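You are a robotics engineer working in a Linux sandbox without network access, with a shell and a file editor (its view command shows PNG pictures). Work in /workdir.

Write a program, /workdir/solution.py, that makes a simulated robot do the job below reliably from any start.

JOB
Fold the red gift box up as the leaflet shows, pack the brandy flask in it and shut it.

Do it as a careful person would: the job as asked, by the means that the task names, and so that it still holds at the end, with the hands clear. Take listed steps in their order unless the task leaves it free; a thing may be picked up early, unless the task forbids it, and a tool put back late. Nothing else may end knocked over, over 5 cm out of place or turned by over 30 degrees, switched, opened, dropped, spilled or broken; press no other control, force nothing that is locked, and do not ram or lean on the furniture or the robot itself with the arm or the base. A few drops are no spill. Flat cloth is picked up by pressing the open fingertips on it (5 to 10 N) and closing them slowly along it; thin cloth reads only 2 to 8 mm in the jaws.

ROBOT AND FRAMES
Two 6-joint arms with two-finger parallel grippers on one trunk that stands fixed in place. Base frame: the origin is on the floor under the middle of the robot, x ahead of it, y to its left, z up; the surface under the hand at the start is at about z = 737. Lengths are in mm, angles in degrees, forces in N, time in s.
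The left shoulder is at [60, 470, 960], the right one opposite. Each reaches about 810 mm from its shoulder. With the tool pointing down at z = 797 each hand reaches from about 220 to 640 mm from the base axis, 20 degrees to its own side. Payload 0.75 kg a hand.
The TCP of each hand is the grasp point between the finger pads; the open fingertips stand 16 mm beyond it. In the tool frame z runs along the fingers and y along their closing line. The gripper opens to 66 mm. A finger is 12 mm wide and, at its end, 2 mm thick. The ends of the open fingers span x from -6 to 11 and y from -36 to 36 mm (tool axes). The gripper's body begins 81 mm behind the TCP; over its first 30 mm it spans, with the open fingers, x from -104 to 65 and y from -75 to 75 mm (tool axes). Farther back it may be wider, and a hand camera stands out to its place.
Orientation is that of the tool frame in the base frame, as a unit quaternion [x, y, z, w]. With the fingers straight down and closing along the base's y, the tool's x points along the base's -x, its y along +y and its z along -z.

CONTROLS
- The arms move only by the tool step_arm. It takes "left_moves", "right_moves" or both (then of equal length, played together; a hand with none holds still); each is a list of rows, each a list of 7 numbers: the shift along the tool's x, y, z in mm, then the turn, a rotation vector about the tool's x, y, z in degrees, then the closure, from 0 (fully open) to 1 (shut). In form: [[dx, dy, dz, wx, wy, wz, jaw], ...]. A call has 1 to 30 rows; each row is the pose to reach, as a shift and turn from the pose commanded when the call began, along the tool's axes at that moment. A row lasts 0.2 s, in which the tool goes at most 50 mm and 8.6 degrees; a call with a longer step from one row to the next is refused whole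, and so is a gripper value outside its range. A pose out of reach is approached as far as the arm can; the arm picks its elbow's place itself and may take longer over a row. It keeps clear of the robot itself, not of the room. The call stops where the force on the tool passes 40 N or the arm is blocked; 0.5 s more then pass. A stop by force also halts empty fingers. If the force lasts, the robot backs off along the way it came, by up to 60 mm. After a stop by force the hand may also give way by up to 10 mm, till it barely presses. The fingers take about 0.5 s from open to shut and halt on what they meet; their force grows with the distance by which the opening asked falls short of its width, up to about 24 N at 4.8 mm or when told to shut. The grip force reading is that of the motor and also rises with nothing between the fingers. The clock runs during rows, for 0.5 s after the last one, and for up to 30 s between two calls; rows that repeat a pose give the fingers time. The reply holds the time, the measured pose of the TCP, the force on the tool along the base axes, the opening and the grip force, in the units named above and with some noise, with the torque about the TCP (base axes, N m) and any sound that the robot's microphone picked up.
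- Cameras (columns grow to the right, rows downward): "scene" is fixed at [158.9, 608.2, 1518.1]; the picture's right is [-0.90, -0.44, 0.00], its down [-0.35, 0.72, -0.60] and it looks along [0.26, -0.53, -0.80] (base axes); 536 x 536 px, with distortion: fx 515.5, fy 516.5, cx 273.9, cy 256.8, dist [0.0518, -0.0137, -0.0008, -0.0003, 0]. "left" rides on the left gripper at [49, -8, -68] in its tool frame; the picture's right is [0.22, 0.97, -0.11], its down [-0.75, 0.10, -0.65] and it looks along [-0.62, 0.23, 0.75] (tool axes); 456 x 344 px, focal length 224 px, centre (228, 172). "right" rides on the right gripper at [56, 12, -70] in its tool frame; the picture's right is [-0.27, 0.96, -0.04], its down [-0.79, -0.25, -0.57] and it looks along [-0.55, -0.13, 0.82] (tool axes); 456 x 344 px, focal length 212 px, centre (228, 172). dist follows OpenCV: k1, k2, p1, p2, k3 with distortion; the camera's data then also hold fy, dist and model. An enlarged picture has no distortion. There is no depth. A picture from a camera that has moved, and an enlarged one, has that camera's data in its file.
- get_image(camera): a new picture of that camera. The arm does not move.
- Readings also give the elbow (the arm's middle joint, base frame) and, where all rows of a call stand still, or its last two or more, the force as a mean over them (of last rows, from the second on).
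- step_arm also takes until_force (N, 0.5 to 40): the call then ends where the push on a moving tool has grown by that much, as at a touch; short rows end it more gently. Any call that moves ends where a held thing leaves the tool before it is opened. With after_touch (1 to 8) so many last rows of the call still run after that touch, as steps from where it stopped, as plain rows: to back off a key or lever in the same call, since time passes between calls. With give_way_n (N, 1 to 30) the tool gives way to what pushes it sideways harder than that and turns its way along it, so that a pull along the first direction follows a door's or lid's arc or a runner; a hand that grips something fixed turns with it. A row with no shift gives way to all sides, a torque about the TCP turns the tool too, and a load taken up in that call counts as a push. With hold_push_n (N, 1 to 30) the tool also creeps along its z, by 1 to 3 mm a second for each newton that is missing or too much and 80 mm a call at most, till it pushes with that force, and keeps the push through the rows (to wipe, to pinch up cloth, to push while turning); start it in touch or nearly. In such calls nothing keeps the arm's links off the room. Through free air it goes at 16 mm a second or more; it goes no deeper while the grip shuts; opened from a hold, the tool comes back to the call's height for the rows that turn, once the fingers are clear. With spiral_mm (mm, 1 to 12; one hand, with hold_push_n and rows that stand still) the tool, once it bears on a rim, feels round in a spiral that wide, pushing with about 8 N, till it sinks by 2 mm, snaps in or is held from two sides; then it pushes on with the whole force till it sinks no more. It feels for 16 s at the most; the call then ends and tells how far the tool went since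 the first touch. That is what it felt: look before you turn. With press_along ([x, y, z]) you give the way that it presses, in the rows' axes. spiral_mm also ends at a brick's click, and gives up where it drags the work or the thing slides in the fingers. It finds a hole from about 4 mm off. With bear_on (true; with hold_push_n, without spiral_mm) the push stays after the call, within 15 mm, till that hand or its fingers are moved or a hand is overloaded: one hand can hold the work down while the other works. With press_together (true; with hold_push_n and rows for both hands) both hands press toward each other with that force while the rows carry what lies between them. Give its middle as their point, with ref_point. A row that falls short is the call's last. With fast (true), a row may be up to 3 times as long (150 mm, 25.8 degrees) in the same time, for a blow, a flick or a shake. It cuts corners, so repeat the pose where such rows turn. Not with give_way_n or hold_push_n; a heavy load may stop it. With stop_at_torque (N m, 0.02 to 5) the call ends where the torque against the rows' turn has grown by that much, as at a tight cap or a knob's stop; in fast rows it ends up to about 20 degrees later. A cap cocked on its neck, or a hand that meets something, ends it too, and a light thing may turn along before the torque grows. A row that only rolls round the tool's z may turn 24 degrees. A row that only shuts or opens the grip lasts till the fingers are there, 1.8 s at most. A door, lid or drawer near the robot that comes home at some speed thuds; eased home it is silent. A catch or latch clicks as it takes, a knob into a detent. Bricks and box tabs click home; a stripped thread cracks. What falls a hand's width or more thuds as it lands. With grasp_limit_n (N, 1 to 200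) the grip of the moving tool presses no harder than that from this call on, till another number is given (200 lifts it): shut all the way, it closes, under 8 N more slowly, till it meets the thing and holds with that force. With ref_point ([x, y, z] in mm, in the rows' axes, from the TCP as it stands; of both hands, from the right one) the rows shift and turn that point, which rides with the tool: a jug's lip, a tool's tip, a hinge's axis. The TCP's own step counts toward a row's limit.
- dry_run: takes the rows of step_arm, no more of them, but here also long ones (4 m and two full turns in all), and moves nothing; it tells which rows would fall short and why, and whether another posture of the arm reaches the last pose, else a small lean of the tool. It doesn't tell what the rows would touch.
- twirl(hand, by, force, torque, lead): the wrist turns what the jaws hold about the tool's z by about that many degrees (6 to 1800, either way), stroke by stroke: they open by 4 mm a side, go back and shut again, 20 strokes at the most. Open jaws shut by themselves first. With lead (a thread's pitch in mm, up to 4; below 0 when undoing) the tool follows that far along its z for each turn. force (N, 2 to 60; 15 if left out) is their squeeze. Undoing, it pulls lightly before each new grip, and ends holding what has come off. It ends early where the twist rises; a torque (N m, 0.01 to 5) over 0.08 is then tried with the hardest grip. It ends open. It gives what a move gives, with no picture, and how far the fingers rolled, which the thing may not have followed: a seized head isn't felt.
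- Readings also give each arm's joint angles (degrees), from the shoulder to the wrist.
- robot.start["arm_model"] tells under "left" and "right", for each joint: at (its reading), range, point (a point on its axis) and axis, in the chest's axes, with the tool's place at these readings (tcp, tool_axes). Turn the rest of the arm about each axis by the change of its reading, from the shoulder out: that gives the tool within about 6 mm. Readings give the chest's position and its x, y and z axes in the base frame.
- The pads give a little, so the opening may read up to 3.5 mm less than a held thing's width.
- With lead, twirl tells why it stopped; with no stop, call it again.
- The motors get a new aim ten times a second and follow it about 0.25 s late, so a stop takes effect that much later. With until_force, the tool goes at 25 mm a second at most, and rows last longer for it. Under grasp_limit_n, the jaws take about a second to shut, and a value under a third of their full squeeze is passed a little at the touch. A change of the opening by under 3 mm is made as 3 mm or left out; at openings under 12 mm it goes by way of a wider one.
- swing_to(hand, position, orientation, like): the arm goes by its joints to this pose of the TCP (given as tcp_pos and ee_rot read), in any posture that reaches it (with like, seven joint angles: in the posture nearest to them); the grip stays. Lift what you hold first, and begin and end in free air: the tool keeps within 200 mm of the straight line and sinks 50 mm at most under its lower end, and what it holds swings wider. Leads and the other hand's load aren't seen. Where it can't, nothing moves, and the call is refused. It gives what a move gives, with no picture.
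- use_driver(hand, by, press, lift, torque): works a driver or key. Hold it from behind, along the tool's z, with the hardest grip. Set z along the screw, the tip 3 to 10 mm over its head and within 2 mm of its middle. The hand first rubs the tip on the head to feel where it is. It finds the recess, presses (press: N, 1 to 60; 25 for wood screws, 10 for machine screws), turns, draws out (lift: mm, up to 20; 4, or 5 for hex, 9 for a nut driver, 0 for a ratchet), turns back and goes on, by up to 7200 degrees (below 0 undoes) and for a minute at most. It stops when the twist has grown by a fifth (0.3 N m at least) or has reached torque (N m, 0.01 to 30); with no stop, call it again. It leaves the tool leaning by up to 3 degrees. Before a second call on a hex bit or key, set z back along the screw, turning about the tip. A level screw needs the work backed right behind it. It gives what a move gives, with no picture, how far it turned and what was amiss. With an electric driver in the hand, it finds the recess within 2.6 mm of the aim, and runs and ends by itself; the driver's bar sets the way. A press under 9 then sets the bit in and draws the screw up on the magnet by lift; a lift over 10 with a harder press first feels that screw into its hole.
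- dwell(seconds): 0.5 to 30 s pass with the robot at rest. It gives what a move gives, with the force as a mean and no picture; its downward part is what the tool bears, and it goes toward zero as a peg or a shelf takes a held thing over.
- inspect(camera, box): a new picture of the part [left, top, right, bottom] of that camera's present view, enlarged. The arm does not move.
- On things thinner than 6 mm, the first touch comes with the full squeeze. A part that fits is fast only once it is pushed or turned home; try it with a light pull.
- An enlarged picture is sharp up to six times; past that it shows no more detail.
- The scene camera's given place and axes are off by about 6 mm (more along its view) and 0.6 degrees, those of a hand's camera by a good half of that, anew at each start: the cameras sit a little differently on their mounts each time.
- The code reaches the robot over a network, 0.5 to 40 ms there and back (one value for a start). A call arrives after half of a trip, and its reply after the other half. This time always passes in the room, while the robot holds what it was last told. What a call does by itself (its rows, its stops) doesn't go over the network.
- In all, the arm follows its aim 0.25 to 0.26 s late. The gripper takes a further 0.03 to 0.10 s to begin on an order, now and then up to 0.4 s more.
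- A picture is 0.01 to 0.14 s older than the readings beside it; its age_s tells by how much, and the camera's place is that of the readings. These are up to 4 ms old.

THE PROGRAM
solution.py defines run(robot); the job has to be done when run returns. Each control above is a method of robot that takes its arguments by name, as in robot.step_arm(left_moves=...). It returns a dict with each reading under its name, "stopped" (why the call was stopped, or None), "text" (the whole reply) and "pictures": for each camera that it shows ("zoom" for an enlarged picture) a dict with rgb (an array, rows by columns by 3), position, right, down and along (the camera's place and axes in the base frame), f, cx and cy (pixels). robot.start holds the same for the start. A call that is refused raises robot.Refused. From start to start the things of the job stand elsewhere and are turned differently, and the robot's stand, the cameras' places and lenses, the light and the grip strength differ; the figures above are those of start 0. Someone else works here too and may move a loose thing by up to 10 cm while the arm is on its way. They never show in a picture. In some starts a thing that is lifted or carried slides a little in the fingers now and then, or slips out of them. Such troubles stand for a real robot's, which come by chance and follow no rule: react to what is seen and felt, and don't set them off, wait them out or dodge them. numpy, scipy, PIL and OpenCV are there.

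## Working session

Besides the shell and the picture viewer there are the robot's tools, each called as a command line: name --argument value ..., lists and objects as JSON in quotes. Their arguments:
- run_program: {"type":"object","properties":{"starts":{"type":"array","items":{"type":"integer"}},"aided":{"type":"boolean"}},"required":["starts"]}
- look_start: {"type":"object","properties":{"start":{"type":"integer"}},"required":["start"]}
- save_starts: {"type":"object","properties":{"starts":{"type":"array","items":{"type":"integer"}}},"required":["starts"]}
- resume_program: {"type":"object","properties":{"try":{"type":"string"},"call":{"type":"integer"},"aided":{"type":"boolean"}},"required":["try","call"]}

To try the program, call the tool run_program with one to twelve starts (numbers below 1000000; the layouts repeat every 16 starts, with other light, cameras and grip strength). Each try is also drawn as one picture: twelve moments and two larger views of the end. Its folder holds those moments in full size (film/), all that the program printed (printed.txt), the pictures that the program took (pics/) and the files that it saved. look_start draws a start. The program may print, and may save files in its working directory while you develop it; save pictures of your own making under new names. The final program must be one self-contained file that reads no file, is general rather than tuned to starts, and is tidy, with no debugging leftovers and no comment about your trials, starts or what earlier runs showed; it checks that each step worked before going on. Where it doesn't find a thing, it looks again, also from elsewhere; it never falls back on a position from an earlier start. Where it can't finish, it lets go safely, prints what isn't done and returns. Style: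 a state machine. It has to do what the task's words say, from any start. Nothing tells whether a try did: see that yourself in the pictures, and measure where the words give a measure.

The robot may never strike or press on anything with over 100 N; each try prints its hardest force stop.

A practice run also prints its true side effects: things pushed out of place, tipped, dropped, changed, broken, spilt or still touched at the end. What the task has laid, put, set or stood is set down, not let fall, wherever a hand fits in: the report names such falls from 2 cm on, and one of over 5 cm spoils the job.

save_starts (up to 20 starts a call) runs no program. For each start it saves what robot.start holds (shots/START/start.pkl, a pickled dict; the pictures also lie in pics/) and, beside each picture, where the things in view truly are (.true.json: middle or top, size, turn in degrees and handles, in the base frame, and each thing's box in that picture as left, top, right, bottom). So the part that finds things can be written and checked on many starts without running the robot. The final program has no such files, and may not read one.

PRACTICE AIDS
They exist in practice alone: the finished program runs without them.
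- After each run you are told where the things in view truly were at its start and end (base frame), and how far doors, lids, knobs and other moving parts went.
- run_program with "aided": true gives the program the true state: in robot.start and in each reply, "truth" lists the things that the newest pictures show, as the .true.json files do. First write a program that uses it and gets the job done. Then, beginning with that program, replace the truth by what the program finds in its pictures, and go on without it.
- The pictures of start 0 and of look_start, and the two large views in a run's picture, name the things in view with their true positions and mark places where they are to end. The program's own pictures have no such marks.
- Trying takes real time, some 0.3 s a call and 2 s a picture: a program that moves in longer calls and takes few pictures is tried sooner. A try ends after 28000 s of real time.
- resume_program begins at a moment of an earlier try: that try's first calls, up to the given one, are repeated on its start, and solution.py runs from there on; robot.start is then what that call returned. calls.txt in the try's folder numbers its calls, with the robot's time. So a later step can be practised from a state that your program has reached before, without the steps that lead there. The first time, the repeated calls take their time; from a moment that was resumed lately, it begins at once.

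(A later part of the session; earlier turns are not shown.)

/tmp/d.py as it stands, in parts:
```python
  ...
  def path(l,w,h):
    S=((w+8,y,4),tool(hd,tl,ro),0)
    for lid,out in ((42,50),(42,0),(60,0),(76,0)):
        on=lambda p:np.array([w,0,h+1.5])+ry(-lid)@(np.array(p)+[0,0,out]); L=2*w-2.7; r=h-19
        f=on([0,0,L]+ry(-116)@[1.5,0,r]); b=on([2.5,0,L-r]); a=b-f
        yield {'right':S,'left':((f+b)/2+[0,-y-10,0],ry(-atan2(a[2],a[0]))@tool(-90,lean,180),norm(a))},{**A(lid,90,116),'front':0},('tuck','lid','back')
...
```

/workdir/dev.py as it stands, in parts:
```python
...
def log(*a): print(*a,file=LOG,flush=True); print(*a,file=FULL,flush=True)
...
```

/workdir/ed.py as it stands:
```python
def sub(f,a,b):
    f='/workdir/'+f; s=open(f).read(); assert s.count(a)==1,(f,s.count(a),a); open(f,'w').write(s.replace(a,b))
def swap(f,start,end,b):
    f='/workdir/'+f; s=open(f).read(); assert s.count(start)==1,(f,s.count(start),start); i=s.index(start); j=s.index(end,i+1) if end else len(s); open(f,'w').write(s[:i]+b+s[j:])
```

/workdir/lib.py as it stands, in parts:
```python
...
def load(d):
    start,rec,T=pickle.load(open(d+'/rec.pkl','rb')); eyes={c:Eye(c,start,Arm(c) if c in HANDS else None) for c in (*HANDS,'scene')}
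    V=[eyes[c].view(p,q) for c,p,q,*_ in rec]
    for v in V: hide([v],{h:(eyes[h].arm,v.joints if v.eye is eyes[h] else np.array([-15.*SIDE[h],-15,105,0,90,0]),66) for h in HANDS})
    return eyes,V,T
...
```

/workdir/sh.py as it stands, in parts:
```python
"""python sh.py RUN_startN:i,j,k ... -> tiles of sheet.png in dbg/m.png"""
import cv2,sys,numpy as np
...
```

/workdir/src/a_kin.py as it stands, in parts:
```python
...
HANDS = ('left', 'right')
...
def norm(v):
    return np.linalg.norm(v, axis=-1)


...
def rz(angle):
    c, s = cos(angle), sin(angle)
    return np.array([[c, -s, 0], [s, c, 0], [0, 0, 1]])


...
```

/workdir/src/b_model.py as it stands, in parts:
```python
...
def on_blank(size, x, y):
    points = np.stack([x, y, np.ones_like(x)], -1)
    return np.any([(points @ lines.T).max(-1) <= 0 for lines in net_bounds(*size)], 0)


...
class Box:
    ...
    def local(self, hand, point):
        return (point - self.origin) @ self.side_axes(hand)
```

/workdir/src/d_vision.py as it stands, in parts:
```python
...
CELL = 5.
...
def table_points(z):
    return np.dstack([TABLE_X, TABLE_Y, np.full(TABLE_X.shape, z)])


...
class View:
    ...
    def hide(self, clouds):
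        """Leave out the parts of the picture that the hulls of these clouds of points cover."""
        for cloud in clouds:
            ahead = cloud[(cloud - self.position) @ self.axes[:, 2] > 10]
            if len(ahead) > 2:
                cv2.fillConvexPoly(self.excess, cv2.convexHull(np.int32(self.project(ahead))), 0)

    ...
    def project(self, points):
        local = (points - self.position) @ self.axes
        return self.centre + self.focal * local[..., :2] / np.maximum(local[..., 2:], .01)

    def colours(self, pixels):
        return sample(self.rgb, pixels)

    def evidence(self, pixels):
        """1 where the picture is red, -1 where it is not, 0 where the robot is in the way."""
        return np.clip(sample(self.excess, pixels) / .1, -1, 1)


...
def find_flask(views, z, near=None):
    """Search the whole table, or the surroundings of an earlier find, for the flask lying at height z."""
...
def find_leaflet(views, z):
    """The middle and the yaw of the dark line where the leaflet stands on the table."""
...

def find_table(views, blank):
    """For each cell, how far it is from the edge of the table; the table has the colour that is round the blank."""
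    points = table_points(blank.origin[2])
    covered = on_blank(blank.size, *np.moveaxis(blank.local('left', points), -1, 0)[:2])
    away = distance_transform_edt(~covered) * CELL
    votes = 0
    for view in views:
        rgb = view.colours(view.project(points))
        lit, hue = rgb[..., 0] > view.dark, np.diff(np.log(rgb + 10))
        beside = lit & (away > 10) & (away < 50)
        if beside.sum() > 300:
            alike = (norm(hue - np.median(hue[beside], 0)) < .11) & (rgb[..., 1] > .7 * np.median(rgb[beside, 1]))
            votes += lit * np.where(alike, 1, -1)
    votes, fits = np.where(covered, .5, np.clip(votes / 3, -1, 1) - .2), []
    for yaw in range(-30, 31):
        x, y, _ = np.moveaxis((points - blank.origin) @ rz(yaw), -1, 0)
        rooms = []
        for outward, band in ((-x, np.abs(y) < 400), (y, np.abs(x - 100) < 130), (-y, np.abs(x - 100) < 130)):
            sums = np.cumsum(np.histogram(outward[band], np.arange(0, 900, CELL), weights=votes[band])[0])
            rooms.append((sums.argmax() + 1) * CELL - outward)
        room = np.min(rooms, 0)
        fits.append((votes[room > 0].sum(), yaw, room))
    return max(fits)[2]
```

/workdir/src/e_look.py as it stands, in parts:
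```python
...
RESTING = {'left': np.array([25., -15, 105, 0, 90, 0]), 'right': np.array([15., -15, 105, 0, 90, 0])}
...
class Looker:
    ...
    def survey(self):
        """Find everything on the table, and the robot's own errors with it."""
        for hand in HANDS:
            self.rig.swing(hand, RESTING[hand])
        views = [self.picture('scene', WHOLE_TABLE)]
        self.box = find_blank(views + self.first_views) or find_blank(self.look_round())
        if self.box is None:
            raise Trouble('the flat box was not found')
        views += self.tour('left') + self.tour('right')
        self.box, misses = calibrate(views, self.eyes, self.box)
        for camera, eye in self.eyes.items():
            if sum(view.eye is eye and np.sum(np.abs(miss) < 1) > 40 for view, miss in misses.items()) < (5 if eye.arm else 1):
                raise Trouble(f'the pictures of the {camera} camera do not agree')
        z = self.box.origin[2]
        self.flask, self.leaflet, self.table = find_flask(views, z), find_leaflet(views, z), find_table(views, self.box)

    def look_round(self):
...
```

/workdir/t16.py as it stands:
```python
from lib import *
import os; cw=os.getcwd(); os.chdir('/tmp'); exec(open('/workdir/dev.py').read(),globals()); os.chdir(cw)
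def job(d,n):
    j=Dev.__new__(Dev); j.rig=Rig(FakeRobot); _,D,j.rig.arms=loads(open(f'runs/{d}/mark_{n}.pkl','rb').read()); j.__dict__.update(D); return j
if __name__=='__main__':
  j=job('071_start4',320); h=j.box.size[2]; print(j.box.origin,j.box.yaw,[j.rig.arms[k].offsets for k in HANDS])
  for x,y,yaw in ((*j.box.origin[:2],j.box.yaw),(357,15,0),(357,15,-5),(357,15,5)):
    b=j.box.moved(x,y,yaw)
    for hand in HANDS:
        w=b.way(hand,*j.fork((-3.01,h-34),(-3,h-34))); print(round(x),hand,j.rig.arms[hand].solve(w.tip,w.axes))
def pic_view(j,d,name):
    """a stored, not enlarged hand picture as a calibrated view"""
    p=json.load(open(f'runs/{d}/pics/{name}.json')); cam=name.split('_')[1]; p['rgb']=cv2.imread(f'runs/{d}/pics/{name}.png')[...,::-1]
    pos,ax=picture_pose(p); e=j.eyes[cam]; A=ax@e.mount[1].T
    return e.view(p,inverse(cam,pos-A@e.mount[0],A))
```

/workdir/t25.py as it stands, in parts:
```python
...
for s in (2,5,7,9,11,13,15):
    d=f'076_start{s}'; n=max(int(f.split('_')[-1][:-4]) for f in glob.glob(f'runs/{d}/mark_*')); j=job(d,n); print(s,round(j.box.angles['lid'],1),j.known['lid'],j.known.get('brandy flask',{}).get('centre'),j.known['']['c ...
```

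```bash
cd /workdir && cat src/c_motion.py; cat lib.py
```

```text
# ---------------------------------------------------------------- moving

def blend(start, goal, t):
    """The waypoint a share t of the way from one to another."""
    return Way(start.tip + (goal.tip - start.tip) * t, start.axes @ turn(turn_between(start.axes, goal.axes) * t),
               start.gap + (goal.gap - start.gap) * t, start.push + (goal.push - start.push) * t)


class Arm:
    """One arm: the errors of its joint readings and the state of its soft servos."""

    def __init__(self, hand):
        self.hand = hand
        self.offsets = np.zeros(6)
        self.shift = np.zeros(3)
        self.target = None
        self.commanded = None
        self.heading = np.zeros(6)
        self.trim = np.zeros(6)
        self.push = np.zeros(3)
        self.gap = OPEN
        self.loaded = False
        self.adrift = False

    def pose(self, q):
        """Where the fingertips truly are at these joint readings."""
        tcp, axes = forward(self.hand, q + self.offsets)
        return tcp + axes @ TCP_TO_TIP + self.shift, axes

    def solve(self, tip, axes):
        q = inverse(self.hand, tip - axes @ TCP_TO_TIP - self.shift, axes)
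        if q is None or (q - self.offsets < JOINT_MIN).any() or (q - self.offsets > JOINT_MAX).any():
            raise Trouble(f'the {self.hand} hand cannot reach {np.round(tip)}')
        return q - self.offsets

    def ease(self, *ways):
        """How far a run of poses keeps from the arm's limits and the robot's frame; below zero it is to be avoided."""
        margins, joints = [], []
        for way in ways:
            q = inverse(self.hand, way.tip - way.axes @ TCP_TO_TIP - self.shift, way.axes)
            if q is None or (q - self.offsets < JOINT_MIN + 2).any() or (q - self.offsets > JOINT_MAX - 1).any():
                return -100.
            stretch = norm(way.tip - way.axes[:, 2] * (WRIST_TO_TCP + TCP_TO_TIP[2]) - shoulder(self.hand))
            joints.append(q - self.offsets)
            margins += [*(joints[-1] - JOINT_MIN - 5), *(JOINT_MAX - joints[-1] - 3), (540 - stretch) / 3,
                        beam_distance(hand_points(*way[:3])) - 12]
        return min(margins) if np.abs(np.diff(joints, axis=0)).max(initial=0) < 150 else -100.

    def lead(self, previous, q, push):
        """The command that brings the joints to q and pushes, despite sag and friction."""
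        self.heading = np.clip(self.heading + (q - previous) / .12, -1, 1)
        load = np.degrees(jacobian(self.hand, q + self.offsets).T @ push / 1000 / SERVO_STIFFNESS)
        return q - sag(self.hand, q) + SERVO_FRICTION * self.heading + self.trim + load


class Rig:
    """Moves both arms along waypoints."""

    def __init__(self, robot):
        self.robot = robot
        self.reading = robot.start
        self.arms = {hand: Arm(hand) for hand in HANDS}
        self.heard = ''

    def call(self, name, **arguments):
        try:
            reply = getattr(self.robot, name)(**arguments)
        except self.robot.Refused as refusal:
            raise Trouble(f'{name} was refused: {refusal}') from refusal
        self.reading = {**self.reading, **reply}
        self.heard += reply.get('text', '')
        return reply

    def joints(self, hand):
        return read_joints(hand, self.reading)

    def gap(self, hand):
        return self.reading[hand + '_finger_gap']

    def now(self, hand):
        return Way(*self.arms[hand].pose(self.joints(hand)), self.gap(hand))

    def aim(self, hand):
        arm = self.arms[hand]
        return Way(*arm.pose(arm.target), arm.gap, arm.push)

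    def bulk(self, hand):
        """Clouds of points whose hulls enclose the arm; the last ten are the fingers."""
        joints = chain(hand, self.joints(hand) + self.arms[hand].offsets)[2][1:4, None] + 30 * BLOCK_GRID
        return [np.vstack(joints[:2]), np.vstack(joints[1:]), *hand_points(*self.now(hand)[:3]).reshape(-1, len(BLOCK_GRID), 3)]

    def wait(self, seconds):
        self.call('dwell', seconds=seconds)

    def swing(self, hand, q):
        """Go by the joints; afterwards the commanded pose is known exactly."""
        tcp, axes = forward(hand, q)
        self.call('swing_to', hand=hand, position=tcp.tolist(),
                  orientation=Rotation.from_matrix(axes).as_quat().tolist(),
                  like=np.insert(q * joint_signs(hand), 2, 0).tolist())
        arm = self.arms[hand]
        arm.commanded, arm.target, arm.push, arm.adrift = q, self.joints(hand), np.zeros(3), False

    def play(self, paths):
        """Run equally long lists of (joints, gap, push), one for each moving hand."""
        commands = {hand: [] for hand in paths}
        previous = {hand: self.joints(hand) for hand in paths}
        last = {hand: self.arms[hand].commanded for hand in paths}
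        for steps in zip(*paths.values()):
            goals, parts = {}, 1
            for hand, (q, gap, push) in zip(paths, steps):
                goals[hand] = self.arms[hand].lead(previous[hand], q, push), gap
                previous[hand] = q
                a, b = forward(hand, last[hand]), forward(hand, goals[hand][0])
                parts = max(parts, 1 + int(max(norm(a[0] - b[0]) / 45, norm(turn_between(a[1], b[1])) / 7.8)))
            for hand, (goal, gap) in goals.items():
                commands[hand] += [(q, gap) for q in np.linspace(last[hand], goal, parts + 1)[1:]]
                last[hand] = goal
        self.send(commands)
        for hand, path in paths.items():
            self.arms[hand].target, _, self.arms[hand].push = path[-1]

    def send(self, commands, **options):
        """Send lists of (joints, gap) in as many calls as it takes."""
        while any(commands.values()):
            done = self.step({hand: rows[:30] for hand, rows in commands.items()}, options)
            commands = {hand: rows[done:] for hand, rows in commands.items()}

    def step(self, commands, options):
        """Make one call and tell how many rows it got through."""
        moves = {}
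        for hand, rows in commands.items():
            start, start_axes = forward(hand, self.arms[hand].commanded)
            moves[hand + '_moves'] = []
            for q, gap in rows:
                tcp, axes = forward(hand, q)
                row = np.r_[(tcp - start) @ start_axes, turn_between(start_axes, axes), np.clip(1 - gap / OPEN, 0, 1)]
                moves[hand + '_moves'].append(row.tolist())
        reply = self.call('step_arm', **moves, **options)
        early = re.search(r'(?:stopped in|out of reach.*?) row (\d+)', f"{reply['stopped']} {reply['text']}")
        done = min(int(early[1]), len(rows)) if early else len(rows)
        for hand, rows in commands.items():
            self.arms[hand].commanded, self.arms[hand].gap = rows[done - 1]
        if reply['stopped']:
            self.recover(reply['stopped'], any(self.arms[hand].loaded for hand in commands))
        elif early:
            self.give_up('a pose was out of reach', commands)
        return done

    def give_up(self, reason, hands):
        for hand in hands:
            arm = self.arms[hand]
            arm.target, arm.push, arm.adrift = self.joints(hand), np.zeros(3), True
        raise Trouble(reason)

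    def recover(self, stop, loaded):
        """A stop leaves both arms commanded to stay where they are; a flap sliding off the fingers is no reason for one."""
        wanted = {hand: arm.commanded for hand, arm in self.arms.items()}
        for hand, arm in self.arms.items():
            arm.commanded, arm.adrift = self.joints(hand) - sag(hand, self.joints(hand)), True
        if loaded or 'left the tool' not in stop:
            self.give_up(stop, HANDS)
        self.send({hand: [(q, arm.gap) for q in np.linspace(arm.commanded, wanted[hand], 5)[1:]]
                   for hand, arm in self.arms.items()})

    def move(self, step, **ways):
        """Go straight from waypoint to waypoint, at most `step` mm a row; the hands keep in time."""
        paths = {hand: [] for hand in ways}
        here = {hand: self.aim(hand) for hand in ways}
        for goals in zip(*ways.values()):
            goals = dict(zip(ways, goals))
            turns = {hand: turn_between(here[hand].axes, goals[hand].axes) for hand in ways}
            rows = 1 + int(max(max(norm(goal.tip - here[hand].tip) / step, norm(turns[hand]) / 6,
                                   norm(goal.push - here[hand].push) / 2) for hand, goal in goals.items()) - 1e-6)
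            for hand, goal in goals.items():
                for t in np.arange(1, rows + 1) / rows:
                    way = blend(here[hand], goal, t)
                    paths[hand].append((self.arms[hand].solve(way.tip, way.axes), way.gap, way.push))
            here = goals
        self.play(paths)

    def go(self, hand, ways, step=10):
        self.move(step, **{hand: ways})

    def grip(self, hand, *gaps, **options):
        """Work the fingers with the arm at rest."""
        self.send({hand: [(self.arms[hand].commanded, gap) for gap in gaps]}, **options)

    def travel(self, **goals):
        """Go through free air, evenly in the joints."""
        for hand in goals:
            if self.arms[hand].adrift:
                self.swing(hand, self.arms[hand].commanded)
        ends = {hand: self.arms[hand].solve(goal.tip, goal.axes) for hand, goal in goals.items()}
        rows = 2 + int(max(np.max(np.abs(q - self.arms[hand].target) / [4, 4, 4, 7, 7, 7]) for hand, q in ends.items()))
        self.unsettle(*goals)
        self.play({hand: [(q, goals[hand].gap, np.zeros(3)) for q in np.linspace(self.arms[hand].target, end, rows)[1:]]
                   for hand, end in ends.items()})

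    def unsettle(self, *hands):
        """Drop the corrections of the last settling, which hold only for its pose and push."""
        for hand in hands:
            self.arms[hand].trim = np.zeros(6)

    def settle(self, *hands):
        """Take out what is left between the targets and the readings."""
        arms = {hand: self.arms[hand] for hand in hands}
        for attempt in range(3):
            if all(norm(self.now(hand).tip - self.aim(hand).tip) < 1.2 for hand in hands):
                break
            for hand, arm in arms.items():
                arm.trim = np.clip(arm.trim + .7 * (attempt > 0) * (arm.target - self.joints(hand)), -1.5, 1.5)
            self.play({hand: [(arm.target, arm.gap, arm.push)] for hand, arm in arms.items()})

import json,pickle,glob,time,sys
for f in sorted(glob.glob('/workdir/src/*.py')): exec(open(f).read())
from mont import mont
np.set_printoptions(precision=1,suppress=True,linewidth=200)
def truth(s):
    D={}
    for c in ('scene','left','right'):
        T=json.load(open(f'shots/{s}/pics/000_{c}.true.json')); T=T if isinstance(T,list) else T['things']
        for t in T: D[t['name']]=t
    return D
def load(d):
    start,rec,T=pickle.load(open(d+'/rec.pkl','rb')); eyes={c:Eye(c,start,Arm(c) if c in HANDS else None) for c in (*HANDS,'scene')}
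    V=[eyes[c].view(p,q) for c,p,q,*_ in rec]
    for v in V: hide([v],{h:(eyes[h].arm,v.joints if v.eye is eyes[h] else np.array([-15.*SIDE[h],-15,105,0,90,0]),66) for h in HANDS})
    return eyes,V,T
LAY=[(340,188,739,-1,191,107,52,429,-128,159),(386,-28,744,-14,188,98,45,417,-240,-163),(344,239,746,19,177,111,54,519,-239,-21),(276,203,743,15,176,107,53,449,6,12),(289,98,745,-9,194,111,48,391,-246,98),(345,131,749,36,179,101,46,611,-40,-65),(430,172,734,22,188,100,46,504,-69,79),(256,6,746,-39,185,95,48,244,-251,-52),(257,127,740,9,187,106,52,360,-132,-105),(356,178,739,-44,178,111,52,286,-142,-27),(320,106,735,42,178,106,47,334,-264,29),(348,141,746,-4,193,93,48,360,-122,92),(405,159,737,25,179,105,53,466,-223,-19),(325,136,743,-16,183,101,52,273,-199,48),(366,102,748,1,188,106,54,475,-140,167),(325,116,741,4,190,98,45,440,-109,-63)]
class FakeRobot: start=pickle.load(open('/workdir/shots/1/start.pkl','rb'))
def looks(d):
    import os; cw=os.getcwd(); os.chdir('/tmp'); exec(open('/workdir/dev.py').read(),globals()); os.chdir(cw)
    eyes,L=loads(open(f'runs/{d}/looks.pkl','rb').read()); F=sorted((f for f in glob.glob(f'runs/{d}/pics/*.png') if '/000_' not in f),key=lambda f:int(f.split('/')[-1].split('_')[0]))
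    for state,n,cams,hands,prior,a,t,fresh in L:
        V=[]
        for (c,q),f in zip(cams,F[n-len(cams):n]):
            p=json.load(open(f[:-3]+'json')); p['rgb']=cv2.imread(f)[...,::-1]; V.append(eyes[c].view(p,q))
        yield state,V,{h:(eyes[h].arm,*hands[h]) for h in HANDS},prior,a,t,fresh
def draw(v,b=None,col=(0,255,0)):
    o=v.rgb[...,::-1].astype('uint8').copy()
    if b:
        r=b.rim(); k=b.hits(v.position,r.points,r.panels)>norm(r.points-v.position)-2
        for u in v.project(r.points[k]):
            if np.abs(u).max()<2000: cv2.circle(o,tuple(int(x) for x in u.round()),1,col,-1)
    return o
def hide(V,hands):
    class R(Rig):
        def __init__(s): s.arms={h:hands[h][0] for h in HANDS}
        def joints(s,h): return hands[h][1]
        def gap(s,h): return hands[h][2]
    for v in V:
        for h in HANDS: v.hide(R().bulk(h)[-10 if v.eye.arm is hands[h][0] else 0:])
ab=lambda n:''.join(w[0] for w in n.split()) if ' ' in n else n
```

```bash
cd /workdir && cat > t27.py <<'EOF'
from t16 import *
def survey_views(d):
    n=min(n for n in (int(f.split('_')[-1][:-4]) for f in glob.glob(f'runs/{d}/mark_*')) if n>0)
    j=job(d,n); F=sorted(glob.glob(f'runs/{d}/pics/*.png'),key=lambda f:int(f.split('/')[-1].split('_')[0])); V=[]; lastq={h:RESTING[h] for h in HANDS}; seenright=False; z=0
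    for f in F:
        name=f.split('/')[-1][:-4]; cam=name.split('_')[1]
        if name.startswith('000'): continue
        if cam=='zoom':
            z+=1
            if z>1 and seenright: break
            p=json.load(open(f[:-3]+'json')); p['rgb']=cv2.imread(f)[...,::-1]; v=j.eyes['scene'].view(p,None)
        else:
            if seenright and cam=='left': break
            z=0; v=pic_view(j,d,name); lastq={h:RESTING[h] for h in HANDS}; lastq[cam]=v.joints; seenright|=cam=='right'
        hide([v],{h:(j.eyes[h].arm,lastq[h],66) for h in HANDS}); v.name=name; V.append(v)
    return j,V
if __name__=='__main__':
    j,V=survey_views(sys.argv[1]); blank=j.box
    points = table_points(blank.origin[2])
    covered = on_blank(blank.size, *np.moveaxis(blank.local('left', points), -1, 0)[:2])
    away = distance_transform_edt(~covered) * CELL
    ims=[]; votes=0
    for view in V:
        rgb = view.colours(view.project(points))
        lit, hue = rgb[..., 0] > view.dark, np.diff(np.log(rgb + 10))
        beside = lit & (away > 10) & (away < 50)
        if beside.sum() > 300:
            alike = (norm(hue - np.median(hue[beside], 0)) < .11) & (rgb[..., 1] > .7 * np.median(rgb[beside, 1]))
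            votes += lit * np.where(alike, 1, -1)
            o=rgb.copy(); o[lit&~alike]*=[.6,.6,1]; o[~lit]*=.3
        else: o=rgb*[1,1,.5]
        o=o[::-1,::-1,::-1].astype('uint8').copy(); cv2.putText(o,view.name,(2,12),0,.4,(0,255,0),1); ims.append(o)
    o=np.dstack([np.clip(votes*40+128,0,255)]*3); o[np.abs(find_table(V,blank))<4]=(0,0,255); ims.append(o[::-1,::-1].astype('uint8'))
    ims+=[ims[0]*0]*(-len(ims)%6)
    cv2.imwrite('dbg/m.png',np.vstack([np.hstack(ims[i:i+6]) for i in range(0,len(ims),6)]))
EOF
python t27.py 077_start170; head -5 runs/077_start170/log.txt
```

```text
#0 find the things
box [321. 104. 732.] 42 [180. 106.  48.] flask (array([ 330., -265.]), 30) leaf [550.  40.] -2 edge 200
#81 clear the table
  TROUBLE 81 ['clear_table', 'move_flask_aside', 'parking_move'] there is no place to put the flask aside
#90 clear the table
```

View /workdir/dbg/m.png

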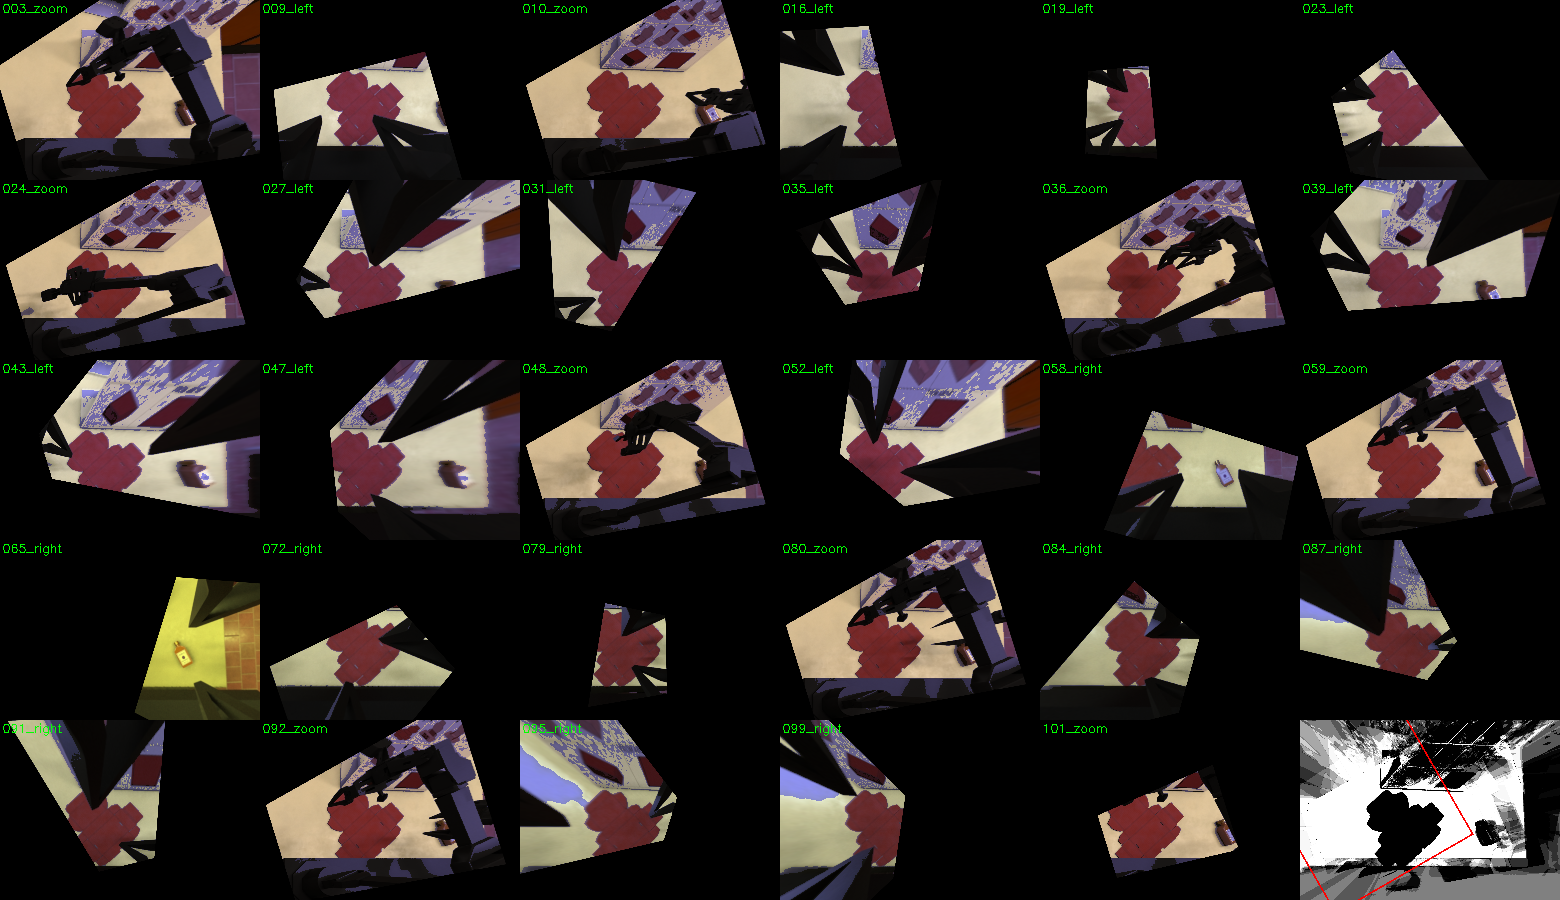

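```bash
cd /workdir && cat > e.py <<'EOF'
from ed import *
sub('src/d_vision.py','def find_table(views, blank):','def find_table(views, blank, leaflet):')
sub('src/d_vision.py','''    votes, fits = np.where(covered, .5, np.clip(votes / 3, -1, 1) - .2), []
''','''    in_front = ((points - leaflet.origin) @ rz(leaflet.yaw))[..., 0] < -10
    votes, fits = in_front * np.where(covered, .5, np.clip(votes / 3, -1, 1) - .2), []
''')
sub('src/e_look.py','''        self.flask, self.leaflet, self.table = find_flask(views, z), find_leaflet(views, z), find_table(views, self.box)
''','''        self.flask, self.leaflet = find_flask(views, z), find_leaflet(views, z)
        self.table = find_table(views, self.box, self.leaflet)
''')
EOF
python e.py; cat > t28.py <<'EOF'
from t27 import *
ims=[]
for d in sorted(glob.glob('runs/07[4-7]_start*')):
    d=d.split('/')[-1]
    if not os.path.exists(f'runs/{d}/mark_0.pkl'): continue
    try: j,V=survey_views(d)
    except Exception as e: print(d,repr(e)); continue
    T=find_table(V,j.box,j.leaflet); P=table_points(j.box.origin[2]); num=0; den=1e-3
    for v in V:
        px=v.project(P); rgb=v.colours(px); w=((rgb[...,0]>v.dark)&(v.evidence(px)!=0))[...,None]; num=num+rgb*w; den=den+w
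    o=num/den; o[np.abs(j.table)<3]=(0,0,255); o[np.abs(T)<3]=(0,255,0); o=o[::-1,::-1,::-1].astype('uint8').copy(); cv2.putText(o,d,(2,176),0,.4,(0,255,255),1); ims.append(o)
ims+=[ims[0]*0]*(-len(ims)%6)
cv2.imwrite('dbg/m.png',np.vstack([np.hstack(ims[i:i+6]) for i in range(0,len(ims),6)]))
EOF
python t28.py
```

```text
(no output)
```

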